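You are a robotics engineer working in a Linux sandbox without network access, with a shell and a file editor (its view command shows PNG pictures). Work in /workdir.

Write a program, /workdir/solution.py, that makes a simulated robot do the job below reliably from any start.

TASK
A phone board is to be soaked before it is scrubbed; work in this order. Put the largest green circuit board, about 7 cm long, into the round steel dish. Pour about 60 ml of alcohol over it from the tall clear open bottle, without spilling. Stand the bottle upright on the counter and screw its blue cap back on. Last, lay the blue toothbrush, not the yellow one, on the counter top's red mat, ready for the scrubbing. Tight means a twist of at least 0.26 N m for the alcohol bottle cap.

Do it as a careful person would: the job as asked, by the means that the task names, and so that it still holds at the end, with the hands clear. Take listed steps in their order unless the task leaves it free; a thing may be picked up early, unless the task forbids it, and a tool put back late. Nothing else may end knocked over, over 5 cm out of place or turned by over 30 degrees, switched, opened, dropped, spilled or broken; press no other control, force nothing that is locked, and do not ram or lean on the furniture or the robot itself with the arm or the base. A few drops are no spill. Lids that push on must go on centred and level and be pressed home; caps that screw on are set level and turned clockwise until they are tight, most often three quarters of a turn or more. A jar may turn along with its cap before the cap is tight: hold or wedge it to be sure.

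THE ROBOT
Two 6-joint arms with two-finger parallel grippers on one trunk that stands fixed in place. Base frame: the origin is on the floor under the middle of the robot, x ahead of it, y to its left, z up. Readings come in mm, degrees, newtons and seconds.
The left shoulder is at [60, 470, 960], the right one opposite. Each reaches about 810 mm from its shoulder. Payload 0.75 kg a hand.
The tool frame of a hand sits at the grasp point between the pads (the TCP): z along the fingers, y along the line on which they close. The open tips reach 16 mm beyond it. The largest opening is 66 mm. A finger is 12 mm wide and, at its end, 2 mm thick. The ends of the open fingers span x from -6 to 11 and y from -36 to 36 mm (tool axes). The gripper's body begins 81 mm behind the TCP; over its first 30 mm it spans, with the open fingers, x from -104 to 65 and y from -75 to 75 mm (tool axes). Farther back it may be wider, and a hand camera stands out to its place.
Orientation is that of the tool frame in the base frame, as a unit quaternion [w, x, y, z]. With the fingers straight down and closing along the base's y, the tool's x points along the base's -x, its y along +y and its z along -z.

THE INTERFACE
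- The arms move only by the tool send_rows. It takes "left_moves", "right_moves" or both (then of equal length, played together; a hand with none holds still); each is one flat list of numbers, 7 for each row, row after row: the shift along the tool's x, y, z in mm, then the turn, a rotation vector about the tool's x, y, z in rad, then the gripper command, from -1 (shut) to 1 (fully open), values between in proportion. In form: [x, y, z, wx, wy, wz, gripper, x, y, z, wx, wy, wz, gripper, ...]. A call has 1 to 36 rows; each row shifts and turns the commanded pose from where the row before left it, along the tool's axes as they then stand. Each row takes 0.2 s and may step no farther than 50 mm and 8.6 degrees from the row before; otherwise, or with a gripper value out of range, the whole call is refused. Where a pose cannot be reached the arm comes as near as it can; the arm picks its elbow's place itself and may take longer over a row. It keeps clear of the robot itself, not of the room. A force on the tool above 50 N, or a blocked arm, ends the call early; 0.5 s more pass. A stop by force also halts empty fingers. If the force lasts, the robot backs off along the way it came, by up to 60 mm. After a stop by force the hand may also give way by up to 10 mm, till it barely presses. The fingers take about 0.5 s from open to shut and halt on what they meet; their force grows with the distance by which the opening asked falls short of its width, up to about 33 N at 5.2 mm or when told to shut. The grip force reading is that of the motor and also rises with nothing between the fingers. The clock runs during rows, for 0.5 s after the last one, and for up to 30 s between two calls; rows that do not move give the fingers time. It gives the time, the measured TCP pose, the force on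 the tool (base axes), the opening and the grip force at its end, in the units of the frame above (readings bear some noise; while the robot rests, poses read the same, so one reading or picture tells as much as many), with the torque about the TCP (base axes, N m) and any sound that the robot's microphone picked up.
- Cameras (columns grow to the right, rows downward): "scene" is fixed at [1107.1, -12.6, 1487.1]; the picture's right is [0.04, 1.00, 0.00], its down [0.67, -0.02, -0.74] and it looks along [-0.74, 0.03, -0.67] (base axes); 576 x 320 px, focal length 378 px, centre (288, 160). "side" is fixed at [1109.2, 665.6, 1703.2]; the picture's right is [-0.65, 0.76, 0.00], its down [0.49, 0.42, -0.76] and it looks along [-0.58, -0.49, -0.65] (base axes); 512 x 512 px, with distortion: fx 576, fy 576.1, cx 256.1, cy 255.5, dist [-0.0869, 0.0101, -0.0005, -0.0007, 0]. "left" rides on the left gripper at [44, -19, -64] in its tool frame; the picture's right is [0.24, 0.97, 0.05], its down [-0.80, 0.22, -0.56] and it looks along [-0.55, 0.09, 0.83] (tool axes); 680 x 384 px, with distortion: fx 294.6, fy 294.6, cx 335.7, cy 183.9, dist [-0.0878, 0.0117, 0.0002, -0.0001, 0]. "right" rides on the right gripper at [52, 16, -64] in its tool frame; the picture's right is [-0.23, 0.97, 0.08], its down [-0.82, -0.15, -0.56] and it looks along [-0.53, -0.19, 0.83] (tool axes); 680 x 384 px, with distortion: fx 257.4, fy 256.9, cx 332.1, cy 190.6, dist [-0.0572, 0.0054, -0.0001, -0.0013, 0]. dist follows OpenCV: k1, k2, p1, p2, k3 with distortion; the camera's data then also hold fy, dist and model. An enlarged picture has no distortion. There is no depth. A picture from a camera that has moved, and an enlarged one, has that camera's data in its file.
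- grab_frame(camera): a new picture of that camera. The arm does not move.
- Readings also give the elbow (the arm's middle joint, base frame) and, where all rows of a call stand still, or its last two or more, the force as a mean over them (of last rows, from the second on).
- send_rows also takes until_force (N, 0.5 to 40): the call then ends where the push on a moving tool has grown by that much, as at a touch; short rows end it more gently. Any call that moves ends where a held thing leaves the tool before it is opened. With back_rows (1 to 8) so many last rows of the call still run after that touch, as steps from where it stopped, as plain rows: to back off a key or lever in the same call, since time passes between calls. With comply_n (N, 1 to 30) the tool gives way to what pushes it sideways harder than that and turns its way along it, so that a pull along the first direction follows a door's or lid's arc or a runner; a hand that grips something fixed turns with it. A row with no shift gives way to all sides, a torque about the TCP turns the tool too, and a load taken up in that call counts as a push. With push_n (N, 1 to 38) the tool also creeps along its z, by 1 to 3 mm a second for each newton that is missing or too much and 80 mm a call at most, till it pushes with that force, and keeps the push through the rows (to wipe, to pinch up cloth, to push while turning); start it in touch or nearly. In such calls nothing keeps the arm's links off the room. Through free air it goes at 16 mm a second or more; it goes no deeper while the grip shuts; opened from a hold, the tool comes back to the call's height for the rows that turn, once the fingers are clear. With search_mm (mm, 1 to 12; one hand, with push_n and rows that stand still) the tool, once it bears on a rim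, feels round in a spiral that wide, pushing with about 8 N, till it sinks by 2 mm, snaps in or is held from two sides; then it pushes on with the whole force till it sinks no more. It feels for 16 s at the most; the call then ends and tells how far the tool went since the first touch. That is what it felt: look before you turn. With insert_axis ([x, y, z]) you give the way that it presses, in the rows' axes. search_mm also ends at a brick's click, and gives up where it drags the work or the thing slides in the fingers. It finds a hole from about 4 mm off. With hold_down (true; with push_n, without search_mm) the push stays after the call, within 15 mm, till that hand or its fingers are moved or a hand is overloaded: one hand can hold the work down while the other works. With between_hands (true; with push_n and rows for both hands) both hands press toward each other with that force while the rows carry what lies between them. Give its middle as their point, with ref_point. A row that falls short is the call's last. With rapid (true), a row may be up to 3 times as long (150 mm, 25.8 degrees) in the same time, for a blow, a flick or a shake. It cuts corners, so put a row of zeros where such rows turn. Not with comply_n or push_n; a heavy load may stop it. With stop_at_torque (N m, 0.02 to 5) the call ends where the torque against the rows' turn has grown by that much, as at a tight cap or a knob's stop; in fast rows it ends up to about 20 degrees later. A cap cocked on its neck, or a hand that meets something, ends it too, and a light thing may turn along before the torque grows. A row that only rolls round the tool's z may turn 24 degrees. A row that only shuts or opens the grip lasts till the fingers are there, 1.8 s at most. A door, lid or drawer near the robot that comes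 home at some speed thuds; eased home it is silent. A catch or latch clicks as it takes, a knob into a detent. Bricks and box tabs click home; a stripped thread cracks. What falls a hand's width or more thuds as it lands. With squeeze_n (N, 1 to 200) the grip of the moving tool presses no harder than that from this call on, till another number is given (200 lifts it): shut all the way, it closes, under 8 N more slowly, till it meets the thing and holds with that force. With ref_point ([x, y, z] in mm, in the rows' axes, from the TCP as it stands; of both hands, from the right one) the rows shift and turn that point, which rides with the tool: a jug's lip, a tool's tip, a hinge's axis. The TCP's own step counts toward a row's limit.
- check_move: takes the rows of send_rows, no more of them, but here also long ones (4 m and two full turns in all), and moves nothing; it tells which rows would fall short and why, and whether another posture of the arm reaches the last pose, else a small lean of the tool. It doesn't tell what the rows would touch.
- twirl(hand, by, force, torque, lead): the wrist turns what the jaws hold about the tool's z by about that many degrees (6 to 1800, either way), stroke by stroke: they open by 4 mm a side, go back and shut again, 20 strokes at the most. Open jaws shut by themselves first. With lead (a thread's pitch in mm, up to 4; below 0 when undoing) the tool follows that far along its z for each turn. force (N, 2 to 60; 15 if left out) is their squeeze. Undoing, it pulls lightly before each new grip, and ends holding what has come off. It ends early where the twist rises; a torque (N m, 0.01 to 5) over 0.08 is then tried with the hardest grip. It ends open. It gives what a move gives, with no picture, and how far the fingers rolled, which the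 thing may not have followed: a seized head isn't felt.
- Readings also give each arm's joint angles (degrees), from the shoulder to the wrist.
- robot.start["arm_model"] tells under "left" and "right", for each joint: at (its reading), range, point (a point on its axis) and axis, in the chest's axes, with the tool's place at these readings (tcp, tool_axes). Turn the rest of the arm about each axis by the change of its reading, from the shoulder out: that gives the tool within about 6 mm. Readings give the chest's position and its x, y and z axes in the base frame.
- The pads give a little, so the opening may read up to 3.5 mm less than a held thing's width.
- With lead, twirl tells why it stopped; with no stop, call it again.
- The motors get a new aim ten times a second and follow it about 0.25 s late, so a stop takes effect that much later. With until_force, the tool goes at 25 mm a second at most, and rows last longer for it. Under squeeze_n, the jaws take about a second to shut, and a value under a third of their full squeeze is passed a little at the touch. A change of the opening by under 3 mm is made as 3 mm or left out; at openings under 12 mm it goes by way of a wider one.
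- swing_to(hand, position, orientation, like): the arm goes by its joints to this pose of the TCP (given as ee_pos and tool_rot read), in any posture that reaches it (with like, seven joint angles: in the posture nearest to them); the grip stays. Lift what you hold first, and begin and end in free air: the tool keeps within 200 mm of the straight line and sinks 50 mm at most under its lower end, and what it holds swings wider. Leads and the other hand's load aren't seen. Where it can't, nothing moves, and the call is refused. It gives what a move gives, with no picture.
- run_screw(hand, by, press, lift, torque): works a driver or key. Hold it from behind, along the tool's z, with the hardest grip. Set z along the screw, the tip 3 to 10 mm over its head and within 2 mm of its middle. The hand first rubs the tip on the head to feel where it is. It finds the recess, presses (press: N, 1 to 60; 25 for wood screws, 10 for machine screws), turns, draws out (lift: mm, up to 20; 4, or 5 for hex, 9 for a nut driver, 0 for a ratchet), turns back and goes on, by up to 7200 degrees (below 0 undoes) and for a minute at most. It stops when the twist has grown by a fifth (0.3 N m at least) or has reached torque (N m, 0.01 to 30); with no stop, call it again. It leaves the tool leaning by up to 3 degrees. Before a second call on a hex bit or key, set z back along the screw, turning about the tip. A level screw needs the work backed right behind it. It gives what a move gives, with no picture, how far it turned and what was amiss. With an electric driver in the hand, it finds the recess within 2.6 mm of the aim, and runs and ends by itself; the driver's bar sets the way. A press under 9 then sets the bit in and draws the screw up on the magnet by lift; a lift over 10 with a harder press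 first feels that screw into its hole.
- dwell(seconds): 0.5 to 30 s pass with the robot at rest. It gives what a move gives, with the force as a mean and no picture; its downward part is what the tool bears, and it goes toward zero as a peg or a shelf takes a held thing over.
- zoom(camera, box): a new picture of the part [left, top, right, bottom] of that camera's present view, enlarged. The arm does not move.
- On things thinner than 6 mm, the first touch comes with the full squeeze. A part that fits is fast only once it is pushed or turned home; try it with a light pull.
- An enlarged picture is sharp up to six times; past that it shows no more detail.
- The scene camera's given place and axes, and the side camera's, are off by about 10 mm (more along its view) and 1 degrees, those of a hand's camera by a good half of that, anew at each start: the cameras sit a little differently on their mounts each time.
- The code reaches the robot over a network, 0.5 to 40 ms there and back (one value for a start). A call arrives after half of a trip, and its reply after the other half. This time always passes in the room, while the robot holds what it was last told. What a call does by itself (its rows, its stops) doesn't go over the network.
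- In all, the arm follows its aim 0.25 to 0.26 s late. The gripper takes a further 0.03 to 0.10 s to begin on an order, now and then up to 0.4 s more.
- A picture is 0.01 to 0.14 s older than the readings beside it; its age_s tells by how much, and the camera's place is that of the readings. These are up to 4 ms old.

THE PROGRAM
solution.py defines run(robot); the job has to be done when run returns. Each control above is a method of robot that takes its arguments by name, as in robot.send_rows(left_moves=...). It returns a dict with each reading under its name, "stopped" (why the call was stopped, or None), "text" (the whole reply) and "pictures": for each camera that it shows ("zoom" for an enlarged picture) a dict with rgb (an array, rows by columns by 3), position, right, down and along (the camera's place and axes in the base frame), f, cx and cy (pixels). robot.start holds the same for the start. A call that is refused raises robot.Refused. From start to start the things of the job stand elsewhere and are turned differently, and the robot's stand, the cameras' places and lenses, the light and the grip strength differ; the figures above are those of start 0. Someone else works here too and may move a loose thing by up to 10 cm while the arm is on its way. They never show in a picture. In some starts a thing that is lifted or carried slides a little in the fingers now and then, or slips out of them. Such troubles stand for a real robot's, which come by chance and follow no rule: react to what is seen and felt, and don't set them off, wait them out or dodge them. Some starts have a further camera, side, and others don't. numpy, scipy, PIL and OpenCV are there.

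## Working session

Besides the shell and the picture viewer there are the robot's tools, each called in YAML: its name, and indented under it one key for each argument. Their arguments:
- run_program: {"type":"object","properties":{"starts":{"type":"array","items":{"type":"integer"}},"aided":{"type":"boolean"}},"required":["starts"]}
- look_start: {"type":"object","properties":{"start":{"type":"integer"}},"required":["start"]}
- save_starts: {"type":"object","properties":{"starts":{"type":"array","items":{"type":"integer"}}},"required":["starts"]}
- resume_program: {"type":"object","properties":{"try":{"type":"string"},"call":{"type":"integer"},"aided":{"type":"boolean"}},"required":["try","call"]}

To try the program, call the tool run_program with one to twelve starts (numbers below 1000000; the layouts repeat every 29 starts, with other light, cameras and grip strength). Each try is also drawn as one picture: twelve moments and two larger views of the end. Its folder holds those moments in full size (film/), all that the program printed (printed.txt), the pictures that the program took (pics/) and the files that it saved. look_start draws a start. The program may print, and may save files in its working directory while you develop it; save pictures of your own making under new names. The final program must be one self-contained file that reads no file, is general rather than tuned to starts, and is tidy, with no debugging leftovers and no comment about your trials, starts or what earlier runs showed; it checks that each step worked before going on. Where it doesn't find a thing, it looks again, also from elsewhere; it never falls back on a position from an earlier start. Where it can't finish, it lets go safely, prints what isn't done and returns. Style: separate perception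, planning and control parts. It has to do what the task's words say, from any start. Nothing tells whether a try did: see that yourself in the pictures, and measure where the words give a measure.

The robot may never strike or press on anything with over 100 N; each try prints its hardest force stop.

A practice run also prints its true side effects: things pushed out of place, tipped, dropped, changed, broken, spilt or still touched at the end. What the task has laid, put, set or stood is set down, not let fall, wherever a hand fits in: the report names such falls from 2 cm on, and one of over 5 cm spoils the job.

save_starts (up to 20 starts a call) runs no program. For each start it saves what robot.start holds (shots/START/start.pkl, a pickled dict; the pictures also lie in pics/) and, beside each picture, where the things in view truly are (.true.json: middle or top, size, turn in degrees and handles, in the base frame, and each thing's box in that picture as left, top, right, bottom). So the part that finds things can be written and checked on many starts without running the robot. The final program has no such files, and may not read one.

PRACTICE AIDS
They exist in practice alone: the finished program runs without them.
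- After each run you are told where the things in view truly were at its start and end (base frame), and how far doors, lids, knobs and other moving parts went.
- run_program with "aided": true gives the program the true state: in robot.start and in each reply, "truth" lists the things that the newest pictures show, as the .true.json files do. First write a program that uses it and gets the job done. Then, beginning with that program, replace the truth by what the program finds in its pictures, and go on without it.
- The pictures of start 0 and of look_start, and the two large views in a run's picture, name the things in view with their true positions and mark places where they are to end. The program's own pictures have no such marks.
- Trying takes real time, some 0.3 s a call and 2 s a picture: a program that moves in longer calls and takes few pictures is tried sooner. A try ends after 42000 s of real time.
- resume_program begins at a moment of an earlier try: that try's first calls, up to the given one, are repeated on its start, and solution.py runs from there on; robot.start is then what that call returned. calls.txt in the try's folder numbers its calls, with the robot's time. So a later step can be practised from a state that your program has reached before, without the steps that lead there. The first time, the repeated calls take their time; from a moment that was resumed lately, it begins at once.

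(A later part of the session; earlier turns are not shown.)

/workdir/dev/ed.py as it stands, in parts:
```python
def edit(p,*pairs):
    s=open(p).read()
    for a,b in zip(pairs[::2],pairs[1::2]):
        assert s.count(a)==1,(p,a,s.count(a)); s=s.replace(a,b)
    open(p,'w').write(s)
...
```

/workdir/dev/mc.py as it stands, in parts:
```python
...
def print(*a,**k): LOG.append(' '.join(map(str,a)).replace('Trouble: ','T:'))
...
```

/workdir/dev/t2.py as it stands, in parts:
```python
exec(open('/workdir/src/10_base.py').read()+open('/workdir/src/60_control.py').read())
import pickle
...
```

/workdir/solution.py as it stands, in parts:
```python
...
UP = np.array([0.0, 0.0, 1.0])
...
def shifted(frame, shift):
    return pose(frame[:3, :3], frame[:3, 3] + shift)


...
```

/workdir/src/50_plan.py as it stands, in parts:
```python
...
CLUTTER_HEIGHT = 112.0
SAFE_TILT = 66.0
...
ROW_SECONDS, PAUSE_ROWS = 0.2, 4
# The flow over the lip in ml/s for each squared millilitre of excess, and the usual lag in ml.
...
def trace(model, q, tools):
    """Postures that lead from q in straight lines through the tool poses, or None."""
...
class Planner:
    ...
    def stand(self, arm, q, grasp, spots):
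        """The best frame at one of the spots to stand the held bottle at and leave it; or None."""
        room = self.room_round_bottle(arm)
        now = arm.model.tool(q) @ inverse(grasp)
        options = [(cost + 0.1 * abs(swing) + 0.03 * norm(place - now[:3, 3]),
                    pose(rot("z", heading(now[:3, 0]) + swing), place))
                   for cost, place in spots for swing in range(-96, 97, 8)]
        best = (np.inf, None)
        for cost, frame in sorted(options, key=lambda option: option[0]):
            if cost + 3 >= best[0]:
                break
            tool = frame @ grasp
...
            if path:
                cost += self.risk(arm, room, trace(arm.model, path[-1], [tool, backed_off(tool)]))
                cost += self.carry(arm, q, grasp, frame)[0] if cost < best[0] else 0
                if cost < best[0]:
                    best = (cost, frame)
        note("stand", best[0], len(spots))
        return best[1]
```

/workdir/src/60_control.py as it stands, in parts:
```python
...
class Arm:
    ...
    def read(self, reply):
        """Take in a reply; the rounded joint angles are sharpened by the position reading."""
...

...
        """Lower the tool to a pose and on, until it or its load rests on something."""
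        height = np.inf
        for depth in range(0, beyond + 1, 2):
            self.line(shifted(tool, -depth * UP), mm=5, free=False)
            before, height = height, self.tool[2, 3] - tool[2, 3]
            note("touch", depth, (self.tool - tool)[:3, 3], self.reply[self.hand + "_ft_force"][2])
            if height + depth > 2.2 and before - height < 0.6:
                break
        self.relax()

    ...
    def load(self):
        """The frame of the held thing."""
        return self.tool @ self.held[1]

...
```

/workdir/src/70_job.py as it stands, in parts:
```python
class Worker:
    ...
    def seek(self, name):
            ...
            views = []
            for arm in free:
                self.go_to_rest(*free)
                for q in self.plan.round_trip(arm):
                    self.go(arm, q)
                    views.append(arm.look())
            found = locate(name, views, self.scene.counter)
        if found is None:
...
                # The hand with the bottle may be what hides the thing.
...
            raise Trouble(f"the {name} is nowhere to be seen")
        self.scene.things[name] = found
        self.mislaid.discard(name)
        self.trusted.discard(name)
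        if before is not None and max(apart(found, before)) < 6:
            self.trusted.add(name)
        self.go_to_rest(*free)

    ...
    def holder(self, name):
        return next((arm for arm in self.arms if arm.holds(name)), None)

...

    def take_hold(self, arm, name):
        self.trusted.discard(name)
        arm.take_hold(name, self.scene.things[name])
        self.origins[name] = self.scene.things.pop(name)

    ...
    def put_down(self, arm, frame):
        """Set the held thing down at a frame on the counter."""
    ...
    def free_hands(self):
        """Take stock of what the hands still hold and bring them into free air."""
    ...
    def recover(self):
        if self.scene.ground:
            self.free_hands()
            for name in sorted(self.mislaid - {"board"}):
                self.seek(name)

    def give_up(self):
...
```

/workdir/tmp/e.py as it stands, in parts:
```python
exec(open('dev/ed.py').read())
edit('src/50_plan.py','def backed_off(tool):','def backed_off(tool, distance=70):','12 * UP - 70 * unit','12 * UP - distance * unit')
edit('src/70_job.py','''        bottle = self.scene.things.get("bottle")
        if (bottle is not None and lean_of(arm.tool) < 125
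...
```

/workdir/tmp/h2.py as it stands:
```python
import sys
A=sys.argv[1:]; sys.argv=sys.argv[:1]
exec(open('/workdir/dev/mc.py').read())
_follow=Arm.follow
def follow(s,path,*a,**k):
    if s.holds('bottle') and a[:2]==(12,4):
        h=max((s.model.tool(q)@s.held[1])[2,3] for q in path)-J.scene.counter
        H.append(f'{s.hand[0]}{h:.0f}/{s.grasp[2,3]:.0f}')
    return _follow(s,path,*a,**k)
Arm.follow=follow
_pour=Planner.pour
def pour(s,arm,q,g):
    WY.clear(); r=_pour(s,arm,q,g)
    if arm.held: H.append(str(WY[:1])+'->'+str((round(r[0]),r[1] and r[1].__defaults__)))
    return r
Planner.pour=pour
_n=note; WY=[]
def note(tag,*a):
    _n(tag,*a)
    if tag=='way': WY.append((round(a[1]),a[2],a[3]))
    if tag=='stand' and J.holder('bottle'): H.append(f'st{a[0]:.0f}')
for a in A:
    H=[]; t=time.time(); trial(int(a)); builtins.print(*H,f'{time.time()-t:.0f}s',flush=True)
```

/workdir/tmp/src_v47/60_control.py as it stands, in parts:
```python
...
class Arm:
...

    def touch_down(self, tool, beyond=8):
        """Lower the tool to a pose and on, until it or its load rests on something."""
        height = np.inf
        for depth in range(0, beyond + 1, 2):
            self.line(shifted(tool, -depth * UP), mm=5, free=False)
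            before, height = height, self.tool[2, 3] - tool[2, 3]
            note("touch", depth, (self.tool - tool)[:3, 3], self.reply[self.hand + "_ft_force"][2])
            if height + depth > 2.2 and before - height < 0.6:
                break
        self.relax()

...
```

```bash
cd /workdir && export OMP_NUM_THREADS=1 && python - <<'E'
exec(open('dev/ed.py').read())
edit('src/50_plan.py',
'''            tool = frame @ grasp
            path = trace(arm.model, q, [tool])
''','''            tool = frame @ grasp
            path = trace(arm.model, q, [shifted(tool, -TOUCH_DEPTH * UP), tool])
''',
'''SAFE_TILT = 66.0
''','''SAFE_TILT = 66.0
# How far below its planned place a hand may have to feel for the counter.
TOUCH_DEPTH = 8
''')
edit('src/60_control.py','def touch_down(self, tool, beyond=8):','def touch_down(self, tool, beyond=TOUCH_DEPTH):')
edit('src/70_job.py',
'''            if self.holder("bottle") and "bottle" not in self.scene.things:
                # The hand with the bottle may be what hides the thing.
                self.put_down(self.holder("bottle"), self.origins["bottle"])
''','''            if self.carrier():
                # The hand with the bottle may be what hides the thing.
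                self.put_down(self.carrier(), self.origins["bottle"])
''',
'''    def take_hold(self, arm, name):''','''    def carrier(self):
        """The arm that holds the bottle aloft, if there is one."""
        return None if "bottle" in self.scene.things else self.holder("bottle")

    def take_hold(self, arm, name):''',
'''            self.free_hands()
        for arm in (self.right, self.left):
            with suppress(Trouble):''','''            self.free_hands()
        first = self.carrier() or self.right
        for arm in (first, first.other):
            with suppress(Trouble):''')
E
(timeout 500 python tmp/h2.py 102 15 3 13 > tmp/h2a.txt 2>&1 & timeout 500 python tmp/h2.py 131 160 1001 1030 20 8 > tmp/h2b.txt 2>&1; wait); cut -c1-300 tmp/h2a.txt tmp/h2b.txt; python dev/final.py && cp solution.py tmp/final_v4.py && rm -rf tmp/src_v48 && cp -r src tmp/src_v48 && diff tmp/final_v3.py solution.py
```

```text
102 [(3, 5, (75, -60))]->(8, (75, -60)) r32/63 st155 r14/63 st140 l32/63 38s
15 [(11, 5, (75, -60))]->(14, (165, -60)) r14/63 st137 r14/63 st33 l14/76 30s

 3 OK  25s 712 clutter -19 left:grip_bottle>come_to>go
[(8, 0, (135, -40))]->(8, (135, -40)) r14/63 st113 r14/63 25s
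13 [(2, 0, (75, -60))]->(2, (75, -60)) r14/63 st56 r32/63 18s
131 [(9, 0, (135, -40))]->(9, (135, -40)) r14/63 st55 r84/63 16s
160 [(9, 0, (135, -40))]->(9, (135, -40)) r14/63 st44 r84/63 17s
1001 [(18, inf, (75, -60))]->(18, (135, -40)) r14/63 st112 r84/63 st51 r14/63 32s
1030 [(1, 5, (75, -60))]->(6, (75, -60)) r32/63 st107 r14/63 27s
20 [(1, 30, (-15, -60))]->(8, (60, -60)) l14/63 st67 l32/63 18s
8 [(0, 30, (-75, 60))]->(5, (90, -60)) l14/63 st50 l14/63 25s
unused top ['run']
unused attrs set()
long [] lines 2340 bytes 108946
['open']
719c719
<         guesses, doubt = itertools.product((0, 7, 14, 21, -7), (0, -8, 8)), [5, 1, 5, 0.7, 6, 0.7]
---
>         guesses, doubt = itertools.product(range(-7, 43, 7), (0, -8, 8)), [5, 1, 5, 0.7, 6, 0.7]
908a909,910
> # How far below its planned place a hand may have to feel for the counter.
> TOUCH_DEPTH = 8
916a919,921
> # How high the open bottle is carried, as (cost, height): it is safest just over the counter,
> # and over the dish with room to slide in the fingers.
> CARRY_HEIGHTS = [(0, 14), (5, 32), (30, 84), (40, 60), (50, 125)]
1321a1327,1332
>     def can_regrip(self, arm, bottle):
>         """Whether the bottle can stand at a frame while the hand goes back to its first grasp."""
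>         ground, path = self.scene.ground, trace(arm.model, arm.goal, [bottle @ arm.first_grasp])
>         return (ground.read(ground.bare_radius, bottle[:3, 3])[0] > 32
>                 and self.risk(arm, self.room_round_bottle(arm), path) < np.inf)
> 
1357c1368
<                 q = self.carry(arm, q, grasp, frames(0))[-1]
---
>                 q = self.carry(arm, q, grasp, frames(0))[1][-1]
1364c1375
<         """Postures that carry the upright bottle to a frame, as low as is free; or None."""
---
>         """The cost and the postures of the safest free way for the upright bottle to a frame."""
1367c1378
<         for height in (14, 32, 60, 125):
---
>         for cost, height in CARRY_HEIGHTS:
1373,1374c1384,1385
<                     return path
<         return None
---
>                     return cost, path
>         return np.inf, None
1391a1403
>         best = (np.inf, None)
1393,1396c1405,1410
<             path = self.carry(arm, q, grasp, frames(0)) if cost < np.inf else None
<             if path and trace(arm.model, path[-1], tools):
<                 return cost, frames
<         return np.inf, None
---
>             if cost >= best[0]:
>                 break
>             extra, path = self.carry(arm, q, grasp, frames(0))
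>             if cost + extra < best[0] and trace(arm.model, path[-1], tools):
>                 best = (cost + extra, frames)
>         return best
1437c1451
<             path = trace(arm.model, q, [tool])
---
>             path = trace(arm.model, q, [shifted(tool, -TOUCH_DEPTH * UP), tool])
1440c1454,1455
<                 if cost < best[0] and self.carry(arm, q, grasp, frame):
---
>                 cost += self.carry(arm, q, grasp, frame)[0] if cost < best[0] else 0
>                 if cost < best[0]:
1463c1478
<         self.grip, self.held, self.least_gap = 1.0, None, 0.0
---
>         self.grip, self.held, self.first_grasp, self.least_gap = 1.0, None, None, 0.0
1607c1622
<     def touch_down(self, tool, beyond=8):
---
>     def touch_down(self, tool, beyond=TOUCH_DEPTH):
1694a1710
>         self.first_grasp = self.grasp
1806a1823,1825
>             if self.carrier():
>                 # The hand with the bottle may be what hides the thing.
>                 self.put_down(self.carrier(), self.origins["bottle"])
1874a1894,1897
>     def carrier(self):
>         """The arm that holds the bottle aloft, if there is one."""
>         return None if "bottle" in self.scene.things else self.holder("bottle")
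> 
1905c1928
<         path = self.plan.carry(arm, arm.goal, arm.grasp, frame)
---
>         _, path = self.plan.carry(arm, arm.goal, arm.grasp, frame)
1911a1935,1946
>     def mend_grip(self, arm):
>         """If the upright bottle has slid far in the fingers, rest it on the counter and regrip."""
>         aloft, standing = arm.load, levelled(arm.load, self.scene.counter)
>         if apart(arm.grasp, arm.first_grasp)[0] > 12 and self.plan.can_regrip(arm, standing):
>             arm.touch_down(standing @ arm.grasp)
>             standing = self.scene.things["bottle"] = levelled(arm.load, self.scene.counter)
>             arm.open_to(WIDEST_GAP)
>             arm.creep(standing @ arm.first_grasp, 2.5)
>             arm.take_hold("bottle", standing)
>             del self.scene.things["bottle"]
>             self.carry_bottle(arm, aloft)
> 
1968c2003,2004
<         for arm in (self.right, self.left):
---
>         first = self.carrier() or self.right
>         for arm in (first, first.other):
2058a2095
>             self.mend_grip(arm)
2096a2134
>         self.mend_grip(arm)
```

```bash
cd /workdir && grep -nw "open" solution.py; grep -n "truth\|pickle\|note(" solution.py; cmp solution.py tmp/final_v4.py && echo same
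```

```text
919:# How high the open bottle is carried, as (cost, height): it is safest just over the counter,
same
```

run_program:
  starts: [530,531,532,533,534,535,536,537,538,539]

```text
start 530: the program ran to its end; ended at 439 s after 228 calls; force stops 0; side effects: none; picture: runs/054_start530/film.png
truly, at the start (base frame, mm): donor board middle [410.0, 356.0, 779.0], turned -93.0 degrees; steel wash dish middle [403.0, 128.0, 798.0], turned 18.0 degrees; alcohol bottle middle [496.0, -17.0, 851.0], turned 29.0 degrees; repair counter top [702.0, 158.0, 777.0], turned 92.0 degrees; old toothbrush middle [509.0, -216.0, 784.0], turned 80.0 degrees; red heat mat top [645.0, -88.0, 779.0], turned 96.0 degrees; alcohol bottle cap middle [439.0, -161.0, 785.0], turned 32.0 degrees
truly, at the end (base frame, mm): donor board middle [397.0, 124.0, 783.0], turned -90.0 degrees; steel wash dish middle [403.0, 128.0, 798.0], turned 18.0 degrees; alcohol bottle middle [390.0, -59.0, 851.0], turned 49.0 degrees; repair counter top [702.0, 158.0, 777.0], turned 92.0 degrees; old toothbrush middle [646.0, -83.0, 786.0], turned -85.0 degrees; red heat mat top [645.0, -88.0, 779.0], turned 96.0 degrees; alcohol bottle cap middle [390.0, -59.0, 921.0], turned -101.0 degrees; earpiece drawer middle [663.0, 596.0, 941.0], slid to 0.0 (shut 0.0, open 90.0); cell charger plug middle [650.0, 414.0, 810.0], turned 92.0 degrees; screen warmer plug middle [652.0, 325.0, 810.0], turned 92.0 degrees; UV lamp plug middle [647.0, 502.0, 810.0], turned 92.0 degrees; dispenser dish middle [689.0, -321.0, 875.0], slid to -0.0 (shut 0.0, open 5.0); motor drawer middle [663.0, 596.0, 892.0], slid to 0.0 (shut 0.0, open 90.0); hot-air station plug middle [679.0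, -403.0, 810.0], turned 92.0 degrees; sponge middle [645.0, -508.0, 793.0]; shield drawer middle [663.0, 596.0, 843.0], slid to 0.0 (shut 0.0, open 90.0)
truly, parts that move: earpiece drawer slides from 0 (shut) to 90 (open) mm: 0 at the start, 0 to 0 on the way, 0 at the end; motor drawer slides from 0 (shut) to 90 (open) mm: 0 at the start, 0 to 0 on the way, 0 at the end; shield drawer slides from 0 (shut) to 90 (open) mm: 0 at the start, 0 to 0 on the way, 0 at the end; dispenser dish slides from 0 (shut) to 5 (open) mm: -0 at the start, -0 to -0 on the way, -0 at the end; usb drawer slides from 0 (shut) to 90 (open) mm: 0 at the start, 0 to 0 on the way, 0 at the end; sim tray drawer slides from 0 (shut) to 90 (open) mm: 0 at the start, 0 to 0 on the way, 0 at the end
Poured 59 ml.
Done.

start 531: the program ran to its end; ended at 433 s after 232 calls; force stops 0; side effects: none; picture: runs/054_start531/film.png
truly, at the start (base frame, mm): donor board middle [337.0, 173.0, 783.0], turned 160.0 degrees; steel wash dish middle [442.0, 118.0, 802.0], turned 89.0 degrees; alcohol bottle middle [514.0, -62.0, 855.0], turned -145.0 degrees; repair counter top [665.0, 81.0, 781.0], turned 89.0 degrees; old toothbrush middle [402.0, -349.0, 788.0], turned -86.0 degrees; red heat mat top [609.0, -161.0, 783.0], turned 89.0 degrees; alcohol bottle cap middle [374.0, -213.0, 789.0], turned 61.0 degrees; black glue cap middle [584.0, 81.0, 794.0], turned -91.0 degrees; black glue tube middle [583.0, 35.0, 788.0], turned -91.0 degrees; clear glue cap middle [619.0, 80.0, 794.0], turned -91.0 degrees; clear glue tube middle [618.0, 35.0, 788.0], turned -91.0 degrees; hex screwdriver middle [662.0, 53.0, 831.0], turned 89.0 degrees; tripoint screwdriver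 middle [664.0, 35.0, 831.0], turned 89.0 degrees; screen warmer plug middle [623.0, 251.0, 814.0], turned 89.0 degrees; star screwdriver middle [663.0, 12.0, 831.0], turned 89.0 degrees; cross screwdriver middle [661.0, -9.0, 831.0], turned 89.0 degrees
truly, at the end (base frame, mm): donor board middle [444.0, 123.0, 787.0], turned 160.0 degrees; steel wash dish middle [441.0, 118.0, 802.0], turned 89.0 degrees; alcohol bottle middle [373.0, -100.0, 855.0], turned 164.0 degrees; repair counter top [665.0, 81.0, 781.0], turned 89.0 degrees; old toothbrush middle [604.0, -163.0, 790.0], turned -93.0 degrees; red heat mat top [609.0, -161.0, 783.0], turned 89.0 degrees; alcohol bottle cap middle [373.0, -100.0, 925.0], turned -140.0 degrees; dispenser dish middle [640.0, -393.0, 879.0], slid to -0.0 (shut 0.0, open 5.0); UV lamp plug middle [626.0, 428.0, 814.0], turned 89.0 degrees; cell charger plug middle [625.0, 340.0, 814.0], turned 89.0 degrees; hot-air station plug middle [617.0, -478.0, 814.0], turned 89.0 degrees; sponge middle [540.0, -574.0, 797.0]; alcohol dispenser middle [640.0, -393.0, 826.0], turned 93.0 degrees; screen warmer plug middle [623.0, 251.0, 814.0], turned 89.0 degrees; flux tub lid middle [662.0, -314.0, 811.0], turned 85.0 degrees; flux tub middle [662.0, -314.0, 797.0], turned 85.0 degrees
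truly, parts that move: dispenser dish slides from 0 (shut) to 5 (open) mm: -0 at the start, -0 to -0 on the way, -0 at the end; shield drawer slides from 0 (shut) to 90 (open) mm: 0 at the start, 0 to 0 on the way, 0 at the end
Poured 59 ml.
Done.

start 532: the program ran to its end; ended at 490 s after 249 calls; force stops 0; side effects: none; picture: runs/054_start532/film.png
truly, at the start (base frame, mm): donor board middle [366.0, 285.0, 787.0], turned 117.0 degrees; steel wash dish middle [340.0, 104.0, 806.0], turned 68.0 degrees; alcohol bottle middle [502.0, -96.0, 859.0], turned 49.0 degrees; repair counter top [638.0, 172.0, 785.0], turned 93.0 degrees; old toothbrush middle [445.0, -249.0, 792.0], turned -100.0 degrees; red heat mat top [600.0, -74.0, 787.0], turned 93.0 degrees; alcohol bottle cap middle [369.0, -146.0, 793.0], turned 136.0 degrees; dispenser dish middle [639.0, -301.0, 883.0], slid to -0.0 (shut 0.0, open 5.0); alcohol dispenser middle [638.0, -301.0, 830.0], turned 113.0 degrees; black glue cap middle [557.0, 165.0, 798.0], turned -87.0 degrees; flux tub lid middle [668.0, -224.0, 815.0], turned 80.0 degrees; black glue tube middle [560.0, 120.0, 792.0], turned -87.0 degrees; toothbrush middle [662.0, -71.0, 794.0], turned 94.0 degrees; cross screwdriver middle [641.0, 78.0, 840.0], turned 93.0 degrees; flux tub middle [668.0, -224.0, 801.0], turned 80.0 degrees; clear glue cap middle [592.0, 167.0, 798.0], turned -87.0 degrees
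truly, at the end (base frame, mm): donor board middle [347.0, 108.0, 791.0], turned 109.0 degrees; steel wash dish middle [340.0, 104.0, 806.0], turned 68.0 degrees; alcohol bottle middle [398.0, -22.0, 859.0], turned 79.0 degrees; repair counter top [638.0, 172.0, 785.0], turned 93.0 degrees; old toothbrush middle [599.0, -76.0, 794.0], turned -87.0 degrees; red heat mat top [600.0, -74.0, 787.0], turned 93.0 degrees; cell charger plug middle [578.0, 427.0, 818.0], turned 93.0 degrees; screen warmer plug middle [584.0, 338.0, 818.0], turned 93.0 degrees; UV lamp plug middle [573.0, 514.0, 818.0], turned 93.0 degrees; dispenser dish middle [639.0, -301.0, 883.0], slid to -0.0 (shut 0.0, open 5.0); hot-air station plug middle [632.0, -390.0, 818.0], turned 93.0 degrees; sponge middle [588.0, -507.0, 801.0]; alcohol dispenser middle [638.0, -301.0, 830.0], turned 113.0 degrees; alcohol bottle cap middle [398.0, -22.0, 928.0], turned 41.0 degrees; cell charger cord middle [652.0, 443.0, 805.0]; black glue cap middle [557.0, 165.0, 798.0], turned -87.0 degrees
truly, parts that move: dispenser dish slides from 0 (shut) to 5 (open) mm: -0 at the start, -0 to -0 on the way, -0 at the end; motor drawer slides from 0 (shut) to 90 (open) mm: 0 at the start, 0 to 0 on the way, 0 at the end; shield drawer slides from 0 (shut) to 90 (open) mm: 0 at the start, 0 to 0 on the way, 0 at the end
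Trouble: the left arm stopped: stopped in row 5 (left hand): the held thing left the tool; the commanded pose is now the measured one.
Poured 62 ml.
Done.

start 533: the program ran to its end; ended at 452 s after 238 calls; force stops 0; side effects: none; picture: runs/054_start533/film.png
truly, at the start (base frame, mm): donor board middle [319.0, 292.0, 782.0], turned 138.0 degrees; steel wash dish middle [350.0, 52.0, 802.0], turned -131.0 degrees; alcohol bottle middle [470.0, -125.0, 854.0], turned -13.0 degrees; repair counter top [653.0, 87.0, 780.0], turned 96.0 degrees; old toothbrush middle [486.0, -307.0, 787.0], turned -84.0 degrees; red heat mat top [625.0, -162.0, 782.0], turned 97.0 degrees; black glue cap middle [573.0, 76.0, 793.0], turned -84.0 degrees; black glue tube middle [577.0, 32.0, 788.0], turned -84.0 degrees; alcohol bottle cap middle [400.0, -231.0, 788.0], turned 74.0 degrees; clear glue cap middle [607.0, 79.0, 793.0], turned -84.0 degrees; hex screwdriver middle [653.0, 61.0, 833.0], turned 96.0 degrees; clear glue tube middle [612.0, 36.0, 788.0], turned -84.0 degrees; tripoint screwdriver middle [658.0, 42.0, 833.0], turned 96.0 degrees; star screwdriver middle [661.0, 18.0, 833.0], turned 96.0 degrees; cross screwdriver middle [660.0, -4.0, 833.0], turned 96.0 degrees; screen warmer plug middle [591.0, 251.0, 813.0], turned 96.0 degrees
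truly, at the end (base frame, mm): donor board middle [354.0, 60.0, 786.0], turned 137.0 degrees; steel wash dish middle [350.0, 52.0, 802.0], turned -131.0 degrees; alcohol bottle middle [427.0, -109.0, 854.0], turned -59.0 degrees; repair counter top [653.0, 87.0, 780.0], turned 96.0 degrees; old toothbrush middle [619.0, -162.0, 789.0], turned -85.0 degrees; red heat mat top [622.0, -162.0, 782.0], turned 96.0 degrees; alcohol bottle cap middle [427.0, -109.0, 924.0], turned -37.0 degrees; UV lamp plug middle [572.0, 427.0, 813.0], turned 96.0 degrees; cell charger plug middle [582.0, 339.0, 813.0], turned 96.0 degrees; dispenser dish middle [677.0, -381.0, 879.0], slid to -0.0 (shut 0.0, open 5.0); screen warmer plug middle [591.0, 251.0, 813.0], turned 96.0 degrees; hot-air station plug middle [674.0, -474.0, 813.0], turned 96.0 degrees; alcohol dispenser middle [677.0, -381.0, 825.0], turned 82.0 degrees; cell charger cord middle [655.0, 359.0, 801.0]; sponge middle [634.0, -581.0, 797.0]
truly, parts that move: dispenser dish slides from 0 (shut) to 5 (open) mm: -0 at the start, -0 to -0 on the way, -0 at the end
Poured 57 ml.
Trouble: the brush isn't where it was.
Done.

start 534: the program ran to its end; ended at 474 s after 239 calls; force stops 0; side effects: none; picture: runs/054_start534/film.png
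truly, at the start (base frame, mm): donor board middle [323.0, 161.0, 790.0], turned 72.0 degrees; steel wash dish middle [384.0, 3.0, 809.0], turned -156.0 degrees; alcohol bottle middle [511.0, -104.0, 862.0], turned -121.0 degrees; repair counter top [664.0, 149.0, 788.0], turned 95.0 degrees; old toothbrush middle [561.0, -348.0, 795.0], turned -69.0 degrees; red heat mat top [624.0, -100.0, 790.0], turned 100.0 degrees; alcohol bottle cap middle [416.0, -175.0, 796.0], turned 45.0 degrees; black glue cap middle [583.0, 135.0, 799.0], turned -85.0 degrees; black glue tube middle [586.0, 95.0, 794.0], turned -85.0 degrees
truly, at the end (base frame, mm): donor board middle [393.0, 4.0, 793.0], turned 69.0 degrees; steel wash dish middle [384.0, 3.0, 809.0], turned -156.0 degrees; alcohol bottle middle [449.0, -86.0, 862.0], turned -102.0 degrees; repair counter top [664.0, 149.0, 788.0], turned 95.0 degrees; old toothbrush middle [622.0, -98.0, 797.0], turned 91.0 degrees; red heat mat top [623.0, -98.0, 790.0], turned 100.0 degrees; cell charger plug middle [598.0, 402.0, 821.0], turned 95.0 degrees; UV lamp plug middle [591.0, 490.0, 821.0], turned 95.0 degrees; alcohol bottle cap middle [449.0, -86.0, 931.0], turned 134.0 degrees; screen warmer plug middle [605.0, 313.0, 821.0], turned 95.0 degrees; dispenser dish middle [685.0, -327.0, 886.0], slid to -0.0 (shut 0.0, open 5.0); hot-air station plug middle [670.0, -413.0, 821.0], turned 95.0 degrees; cell charger cord middle [672.0, 420.0, 808.0]; alcohol dispenser middle [685.0, -327.0, 833.0], turned 116.0 degrees; sponge middle [656.0, -522.0, 804.0]
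truly, parts that move: dispenser dish slides from 0 (shut) to 5 (open) mm: -0 at the start, -0 to -0 on the way, -0 at the end; shield drawer slides from 0 (shut) to 90 (open) mm: 0 at the start, 0 to 0 on the way, 0 at the end; sim tray drawer slides from 0 (shut) to 90 (open) mm: 0 at the start, 0 to 0 on the way, 0 at the end
Poured 63 ml.
Done.

start 535: the program ran to its end; ended at 545 s after 277 calls; force stops 0; side effects: none; picture: runs/054_start535/film.png
truly, at the start (base frame, mm): donor board middle [291.0, 327.0, 788.0], turned 96.0 degrees; steel wash dish middle [388.0, 32.0, 807.0], turned -44.0 degrees; alcohol bottle middle [462.0, -105.0, 860.0], turned 128.0 degrees; repair counter top [628.0, 185.0, 786.0], turned 96.0 degrees; old toothbrush middle [522.0, -336.0, 793.0], turned -78.0 degrees; red heat mat top [594.0, -62.0, 788.0], turned 101.0 degrees; alcohol bottle cap middle [397.0, -138.0, 794.0], turned 73.0 degrees; black glue cap middle [547.0, 173.0, 799.0], turned -84.0 degrees; black glue tube middle [552.0, 130.0, 793.0], turned -84.0 degrees; dispenser dish middle [646.0, -288.0, 885.0], slid to -0.0 (shut 0.0, open 5.0); clear glue cap middle [582.0, 177.0, 799.0], turned -84.0 degrees; hex screwdriver middle [628.0, 161.0, 844.0], turned 96.0 degrees; clear glue tube middle [587.0, 134.0, 793.0], turned -84.0 degrees; tripoint screwdriver middle [633.0, 141.0, 844.0], turned 96.0 degrees; star screwdriver middle [635.0, 117.0, 844.0], turned 96.0 degrees; cross screwdriver middle [635.0, 90.0, 844.0], turned 96.0 degrees
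truly, at the end (base frame, mm): donor board middle [395.0, 34.0, 792.0], turned 89.0 degrees; steel wash dish middle [388.0, 32.0, 807.0], turned -44.0 degrees; alcohol bottle middle [363.0, -210.0, 860.0], turned 48.0 degrees; repair counter top [628.0, 185.0, 786.0], turned 96.0 degrees; old toothbrush middle [589.0, -54.0, 795.0], turned 102.0 degrees; red heat mat top [593.0, -62.0, 788.0], turned 101.0 degrees; alcohol bottle cap middle [363.0, -210.0, 930.0], turned -30.0 degrees; cell charger plug middle [557.0, 437.0, 819.0], turned 96.0 degrees; screen warmer plug middle [566.0, 349.0, 819.0], turned 96.0 degrees; UV lamp plug middle [548.0, 525.0, 819.0], turned 96.0 degrees; dispenser dish middle [646.0, -288.0, 885.0], slid to -0.0 (shut 0.0, open 5.0); sponge middle [590.0, -471.0, 803.0]; hot-air station plug middle [648.0, -376.0, 819.0], turned 96.0 degrees; cell charger cord middle [630.0, 457.0, 807.0]; alcohol dispenser middle [646.0, -288.0, 831.0], turned 110.0 degrees; black glue cap middle [547.0, 173.0, 799.0], turned -84.0 degrees
truly, parts that move: dispenser dish slides from 0 (shut) to 5 (open) mm: -0 at the start, -0 to -0 on the way, -0 at the end; sprung contact pins slides from 0 (shut) to 3 (open) mm: -0 at the start, -0 to -0 on the way, -0 at the end
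Trouble: the left hand missed the board.
Trouble: the board isn't where it was.
Trouble: the left arm stopped: stopped in row 7 (left hand): the held thing left the tool; the commanded pose is now the measured one.
Poured 60 ml.
Done.

start 536: the program ran to its end; ended at 423 s after 227 calls; force stops 0; side effects: none; picture: runs/054_start536/film.png
truly, at the start (base frame, mm): donor board middle [366.0, 77.0, 789.0], turned 97.0 degrees; steel wash dish middle [451.0, 151.0, 809.0], turned -109.0 degrees; alcohol bottle middle [488.0, -63.0, 862.0], turned 82.0 degrees; repair counter top [634.0, 113.0, 788.0], turned 92.0 degrees; old toothbrush middle [461.0, -316.0, 795.0], turned -2.0 degrees; red heat mat top [588.0, -131.0, 789.0], turned 92.0 degrees; alcohol bottle cap middle [358.0, -181.0, 796.0], turned 150.0 degrees; black glue cap middle [552.0, 104.0, 799.0], turned -88.0 degrees; black glue tube middle [554.0, 64.0, 794.0], turned -88.0 degrees; dispenser dish middle [625.0, -369.0, 886.0], slid to -0.0 (shut 0.0, open 5.0); clear glue cap middle [587.0, 105.0, 799.0], turned -88.0 degrees; screen warmer plug middle [585.0, 281.0, 820.0], turned 92.0 degrees; flux tub lid middle [647.0, -282.0, 818.0], turned 109.0 degrees; hex screwdriver middle [633.0, 85.0, 838.0], turned 92.0 degrees; clear glue tube middle [589.0, 65.0, 794.0], turned -88.0 degrees; tripoint screwdriver middle [635.0, 67.0, 838.0], turned 92.0 degrees
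truly, at the end (base frame, mm): donor board middle [456.0, 154.0, 793.0], turned 100.0 degrees; steel wash dish middle [451.0, 151.0, 809.0], turned -109.0 degrees; alcohol bottle middle [334.0, -72.0, 862.0], turned 22.0 degrees; repair counter top [634.0, 113.0, 788.0], turned 92.0 degrees; old toothbrush middle [585.0, -131.0, 797.0], turned 93.0 degrees; red heat mat top [588.0, -131.0, 789.0], turned 92.0 degrees; dispenser dish middle [625.0, -369.0, 886.0], slid to -0.0 (shut 0.0, open 5.0); cell charger plug middle [582.0, 370.0, 820.0], turned 92.0 degrees; UV lamp plug middle [580.0, 458.0, 820.0], turned 92.0 degrees; alcohol bottle cap middle [334.0, -72.0, 931.0], turned 34.0 degrees; hot-air station plug middle [610.0, -448.0, 820.0], turned 92.0 degrees; screen warmer plug middle [585.0, 281.0, 820.0], turned 92.0 degrees; sponge middle [548.0, -525.0, 804.0]; alcohol dispenser middle [625.0, -369.0, 833.0], turned 127.0 degrees; flux tub lid middle [647.0, -282.0, 818.0], turned 109.0 degrees; cell charger cord middle [657.0, 384.0, 808.0]
truly, parts that move: dispenser dish slides from 0 (shut) to 5 (open) mm: -0 at the start, -0 to -0 on the way, -0 at the end; motor drawer slides from 0 (shut) to 90 (open) mm: 0 at the start, 0 to 0 on the way, 0 at the end; shield drawer slides from 0 (shut) to 90 (open) mm: 0 at the start, 0 to 0 on the way, 0 at the end
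Poured 61 ml.
Done.

start 537: the program ran to its end; ended at 412 s after 210 calls; force stops 0; side effects: none; picture: runs/054_start537/film.png
truly, at the start (base frame, mm): donor board middle [473.0, 249.0, 782.0], turned -53.0 degrees; steel wash dish middle [394.0, -22.0, 801.0], turned -47.0 degrees; alcohol bottle middle [489.0, -159.0, 854.0], turned 66.0 degrees; repair counter top [704.0, 105.0, 780.0], turned 87.0 degrees; old toothbrush middle [472.0, -413.0, 787.0], turned -119.0 degrees; red heat mat top [617.0, -140.0, 782.0], turned 91.0 degrees; alcohol bottle cap middle [421.0, -173.0, 788.0], turned 57.0 degrees; black glue cap middle [622.0, 101.0, 791.0], turned -93.0 degrees; black glue tube middle [621.0, 62.0, 786.0], turned -93.0 degrees; clear glue cap middle [657.0, 100.0, 791.0], turned -93.0 degrees; clear glue tube middle [656.0, 60.0, 786.0], turned -93.0 degrees; hex screwdriver middle [696.0, 106.0, 834.0], turned 91.0 degrees; tripoint screwdriver middle [700.0, 83.0, 834.0], turned 91.0 degrees; star screwdriver middle [700.0, 58.0, 834.0], turned 91.0 degrees; cross screwdriver middle [698.0, 36.0, 834.0], turned 91.0 degrees; dispenser dish middle [651.0, -361.0, 878.0], slid to -0.0 (shut 0.0, open 5.0)
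truly, at the end (base frame, mm): donor board middle [400.0, -22.0, 786.0], turned 52.0 degrees; steel wash dish middle [394.0, -22.0, 801.0], turned -47.0 degrees; alcohol bottle middle [501.0, -87.0, 854.0], turned 76.0 degrees; repair counter top [704.0, 105.0, 780.0], turned 87.0 degrees; old toothbrush middle [472.0, -413.0, 787.0], turned -119.0 degrees; red heat mat top [617.0, -140.0, 782.0], turned 91.0 degrees; dispenser dish middle [651.0, -361.0, 878.0], slid to -0.0 (shut 0.0, open 5.0); alcohol bottle cap middle [422.0, -172.0, 788.0], turned 57.0 degrees; hot-air station plug middle [640.0, -453.0, 813.0], turned 87.0 degrees; alcohol dispenser middle [651.0, -361.0, 825.0], turned 55.0 degrees; sponge middle [603.0, -550.0, 796.0]; cell charger plug middle [671.0, 365.0, 813.0], turned 87.0 degrees; UV lamp plug middle [675.0, 453.0, 813.0], turned 87.0 degrees; screen warmer plug middle [667.0, 276.0, 813.0], turned 87.0 degrees
truly, parts that move: dispenser dish slides from 0 (shut) to 5 (open) mm: -0 at the start, -0 to -0 on the way, -0 at the end
Poured 62 ml.
Trouble: the right arm doesn't reach.
Trouble: the right arm doesn't reach.
Trouble: the right arm doesn't reach.
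Trouble: the right arm doesn't reach.
Trouble: the right arm doesn't reach.
Trouble: the right arm doesn't reach.
Trouble: the right arm doesn't reach.
Trouble: the right arm doesn't reach.
Not done: screw its cap on; lay the blue toothbrush on the mat.

start 538: the program ran to its end; ended at 425 s after 224 calls; force stops 0; side effects: none; picture: runs/054_start538/film.png
truly, at the start (base frame, mm): donor board middle [315.0, 348.0, 785.0], turned -30.0 degrees; steel wash dish middle [431.0, 157.0, 805.0], turned 53.0 degrees; alcohol bottle middle [365.0, -9.0, 857.0], turned -32.0 degrees; repair counter top [620.0, 237.0, 784.0], turned 96.0 degrees; old toothbrush middle [415.0, -211.0, 791.0], turned 143.0 degrees; red heat mat top [565.0, -15.0, 785.0], turned 83.0 degrees; alcohol bottle cap middle [387.0, -99.0, 791.0], turned 93.0 degrees; dispenser dish middle [643.0, -237.0, 882.0], slid to -0.0 (shut 0.0, open 5.0); alcohol dispenser middle [643.0, -237.0, 828.0], turned 134.0 degrees; toothbrush middle [626.0, -23.0, 793.0], turned 84.0 degrees; flux tub lid middle [669.0, -156.0, 813.0], turned 96.0 degrees; flux tub middle [669.0, -156.0, 799.0], turned 96.0 degrees; hot-air station plug middle [643.0, -324.0, 816.0], turned 96.0 degrees; black glue tube middle [544.0, 182.0, 790.0], turned -84.0 degrees; black glue cap middle [539.0, 224.0, 796.0], turned -84.0 degrees; cross screwdriver middle [628.0, 143.0, 840.0], turned 96.0 degrees
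truly, at the end (base frame, mm): donor board middle [433.0, 148.0, 789.0], turned -28.0 degrees; steel wash dish middle [431.0, 156.0, 805.0], turned 53.0 degrees; alcohol bottle middle [341.0, 14.0, 857.0], turned -22.0 degrees; repair counter top [620.0, 237.0, 784.0], turned 96.0 degrees; old toothbrush middle [563.0, -14.0, 793.0], turned -95.0 degrees; red heat mat top [565.0, -15.0, 785.0], turned 83.0 degrees; screen warmer plug middle [557.0, 400.0, 816.0], turned 96.0 degrees; cell charger plug middle [547.0, 489.0, 816.0], turned 96.0 degrees; UV lamp plug middle [538.0, 576.0, 816.0], turned 96.0 degrees; sponge middle [578.0, -416.0, 800.0]; dispenser dish middle [643.0, -237.0, 882.0], slid to -0.0 (shut 0.0, open 5.0); hot-air station plug middle [643.0, -324.0, 816.0], turned 96.0 degrees; black glue cap middle [539.0, 224.0, 796.0], turned -84.0 degrees; cell charger cord middle [620.0, 509.0, 804.0]; hex screwdriver middle [620.0, 213.0, 840.0], turned 96.0 degrees; clear glue cap middle [574.0, 228.0, 796.0], turned -84.0 degrees
truly, parts that move: dispenser dish slides from 0 (shut) to 5 (open) mm: -0 at the start, -0 to -0 on the way, -0 at the end; sprung contact pins slides from 0 (shut) to 3 (open) mm: -0 at the start, -0 to -0 on the way, -0 at the end
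Poured 59 ml.
Done.

start 539: the program ran to its end; ended at 459 s after 228 calls; force stops 0; side effects: none; picture: runs/054_start539/film.png
truly, at the start (base frame, mm): donor board middle [425.0, 243.0, 790.0], turned -52.0 degrees; steel wash dish middle [452.0, 136.0, 809.0], turned 118.0 degrees; alcohol bottle middle [489.0, -182.0, 862.0], turned 95.0 degrees; repair counter top [684.0, 68.0, 788.0], turned 86.0 degrees; old toothbrush middle [484.0, -361.0, 795.0], turned 172.0 degrees; red heat mat top [604.0, -170.0, 790.0], turned 85.0 degrees; alcohol bottle cap middle [376.0, -218.0, 796.0], turned 35.0 degrees; black glue cap middle [602.0, 67.0, 799.0], turned -94.0 degrees; black glue tube middle [599.0, 28.0, 794.0], turned -94.0 degrees; clear glue cap middle [637.0, 65.0, 799.0], turned -94.0 degrees; clear glue tube middle [634.0, 25.0, 794.0], turned -94.0 degrees; hex screwdriver middle [679.0, 43.0, 842.0], turned 86.0 degrees; tripoint screwdriver middle [681.0, 23.0, 842.0], turned 86.0 degrees; star screwdriver middle [679.0, 1.0, 842.0], turned 86.0 degrees; cross screwdriver middle [674.0, -24.0, 842.0], turned 86.0 degrees; screen warmer plug middle [652.0, 240.0, 821.0], turned 86.0 degrees
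truly, at the end (base frame, mm): donor board middle [449.0, 128.0, 794.0], turned -50.0 degrees; steel wash dish middle [452.0, 136.0, 809.0], turned 118.0 degrees; alcohol bottle middle [374.0, -100.0, 862.0], turned 122.0 degrees; repair counter top [684.0, 68.0, 788.0], turned 86.0 degrees; old toothbrush middle [602.0, -173.0, 797.0], turned -93.0 degrees; red heat mat top [604.0, -170.0, 790.0], turned 85.0 degrees; alcohol bottle cap middle [374.0, -100.0, 931.0], turned -70.0 degrees; dispenser dish middle [627.0, -401.0, 886.0], slid to -0.0 (shut 0.0, open 5.0); hot-air station plug middle [603.0, -487.0, 821.0], turned 86.0 degrees; alcohol dispenser middle [627.0, -401.0, 833.0], turned 93.0 degrees; sponge middle [572.0, -593.0, 804.0]; UV lamp plug middle [666.0, 417.0, 821.0], turned 86.0 degrees; cell charger plug middle [659.0, 329.0, 821.0], turned 86.0 degrees; flux tub lid middle [660.0, -327.0, 818.0], turned 86.0 degrees; screen warmer plug middle [652.0, 240.0, 821.0], turned 86.0 degrees; flux tub middle [660.0, -327.0, 804.0], turned 86.0 degrees
truly, parts that move: dispenser dish slides from 0 (shut) to 5 (open) mm: -0 at the start, -0 to -0 on the way, -0 at the end
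Poured 56 ml.
Done.
```

View /workdir/runs/054_start537/film.png

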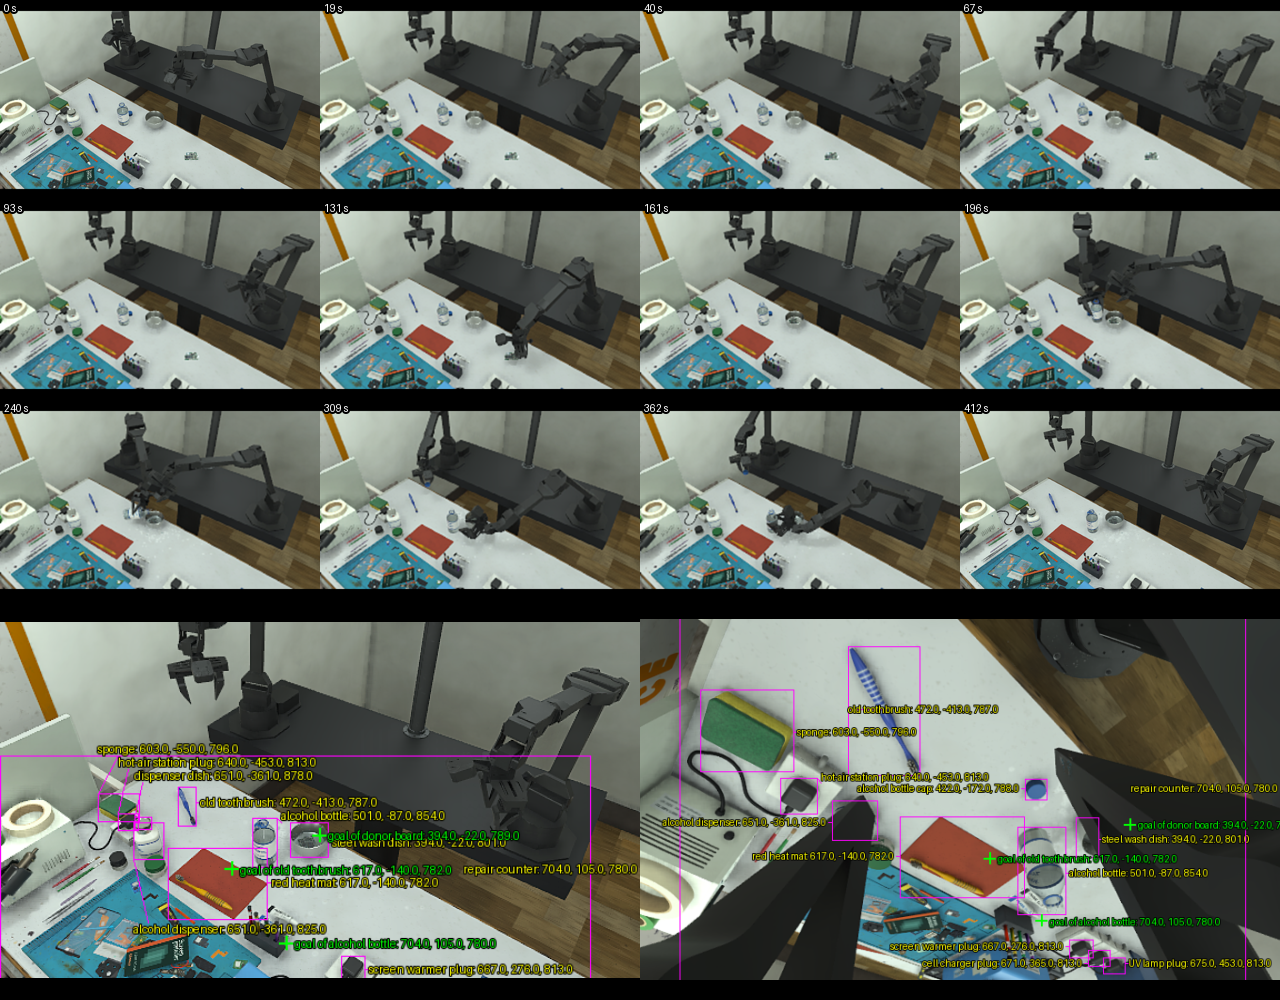

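```bash
cd /workdir && sed -n 118,212p runs/054_start537/calls.txt | awk '{printf "%s:%s:%s ", $1,$2,substr($4,1,4)}'; echo; python - <<'E'
import glob,json
for f in sorted(glob.glob('runs/054_start537/pics/*.json'))[-22:]:
    j=json.load(open(f)); print(f[-16:],j['position'],j['along'])
E
```

```text
118:250.2:send 119:250.3:grab 120:257.8:send 121:257.8:grab 122:259.7:send 123:261.3:send 124:262.8:send 125:264.4:send 126:265.9:send 127:267.3:send 128:268.7:send 129:269.6:send 130:270.8:send 131:273.3:send 132:273.4:grab 133:276.4:send 134:277.7:swin 135:280.9:send 136:282.7:send 137:285.9:send 138:285.9:grab 139:287.8:send 140:287.8:grab 141:289.4:send 142:290.9:send 143:292.5:send 144:295.1:send 145:296.8:send 146:300.2:send 147:309.2:send 148:309.2:grab 149:311.0:send 150:311.1:grab 151:312.6:send 152:314.2:send 153:315.8:send 154:317.8:send 155:317.8:grab 156:324.5:send 157:324.5:grab 158:326.4:send 159:328.0:send 160:329.6:send 161:331.1:send 162:332.7:send 163:334.0:send 164:335.4:send 165:336.3:send 166:337.7:send 167:340.2:send 168:340.3:grab 169:341.9:send 170:342.0:grab 171:343.8:send 172:343.8:grab 173:345.4:send 174:347.0:send 175:348.5:send 176:350.5:send 177:352.0:dwel 178:354.2:send 179:355.7:dwel 180:357.2:dwel 181:359.4:send 182:360.9:dwel 183:362.5:dwel 184:364.6:send 185:366.2:dwel 186:367.7:dwel 187:369.3:dwel 188:370.8:dwel 189:372.4:dwel 190:373.9:dwel 191:375.4:dwel 192:377.0:dwel 193:378.5:dwel 194:380.1:dwel 195:381.6:dwel 196:385.4:send 197:386.9:send 198:388.5:send 199:390.1:send 200:391.6:send 201:393.0:send 202:394.3:send 203:395.3:send 204:396.6:send 205:398.8:send 206:402.0:send 207:403.3:send 208:404.7:send 209:407.2:send 210:411.6:send 
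s/122_right.json [389.2, -164.4, 874.6] [0.6363, 0.7192, -0.2792]
cs/123_left.json [443.7, 44.9, 1068.1] [-0.2677, -0.708, -0.6535]
s/128_right.json [378.3, -153.9, 833.3] [0.5534, 0.798, 0.2386]
cs/129_zoom.json [443.7, 44.9, 1068.2] [-0.2677, -0.7081, -0.6534]
s/132_right.json [389.0, -161.3, 859.5] [0.5321, 0.8455, 0.0447]
cs/133_left.json [443.7, 44.8, 1068.2] [-0.2677, -0.7081, -0.6534]
s/135_right.json [388.7, -163.2, 879.3] [0.6515, 0.7, -0.2924]
cs/136_left.json [443.7, 44.8, 1068.2] [-0.2677, -0.7081, -0.6534]
s/141_right.json [378.7, -154.2, 832.9] [0.5494, 0.7994, 0.2432]
cs/142_zoom.json [443.7, 44.8, 1068.2] [-0.2677, -0.7082, -0.6534]
s/144_right.json [378.8, -154.3, 832.9] [0.5494, 0.7995, 0.243]
s/147_right.json [453.6, -151.1, 831.4] [0.3133, 0.9247, 0.2161]
s/159_right.json [439.0, -214.9, 828.5] [0.2987, 0.9259, 0.2313]
s/165_right.json [407.7, -219.9, 920.9] [0.1735, 0.5629, -0.8081]
s/168_right.json [408.3, -219.6, 888.1] [0.1721, 0.5645, -0.8073]
cs/177_left.json [467.2, 66.2, 828.1] [0.3185, -0.9118, 0.2591]
cs/179_left.json [471.2, 40.3, 818.8] [0.3197, -0.9108, 0.2614]
cs/184_left.json [478.7, -7.2, 821.7] [0.3207, -0.9044, 0.2812]
cs/186_left.json [478.5, -9.1, 840.5] [0.321, -0.9017, 0.2899]
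cs/198_left.json [469.4, 58.5, 835.6] [0.3045, -0.9118, 0.2755]
cs/200_left.json [467.6, 56.2, 821.6] [0.2999, -0.8445, 0.4437]
cs/203_left.json [471.7, 31.5, 811.4] [0.3086, -0.8416, 0.4433]
```

save_starts:
  starts: [537]

```text
shots/537: start.pkl, pics/000_scene.true.json, pics/000_right.true.json, pics/000_left.true.json, pics/000_side.true.json
```

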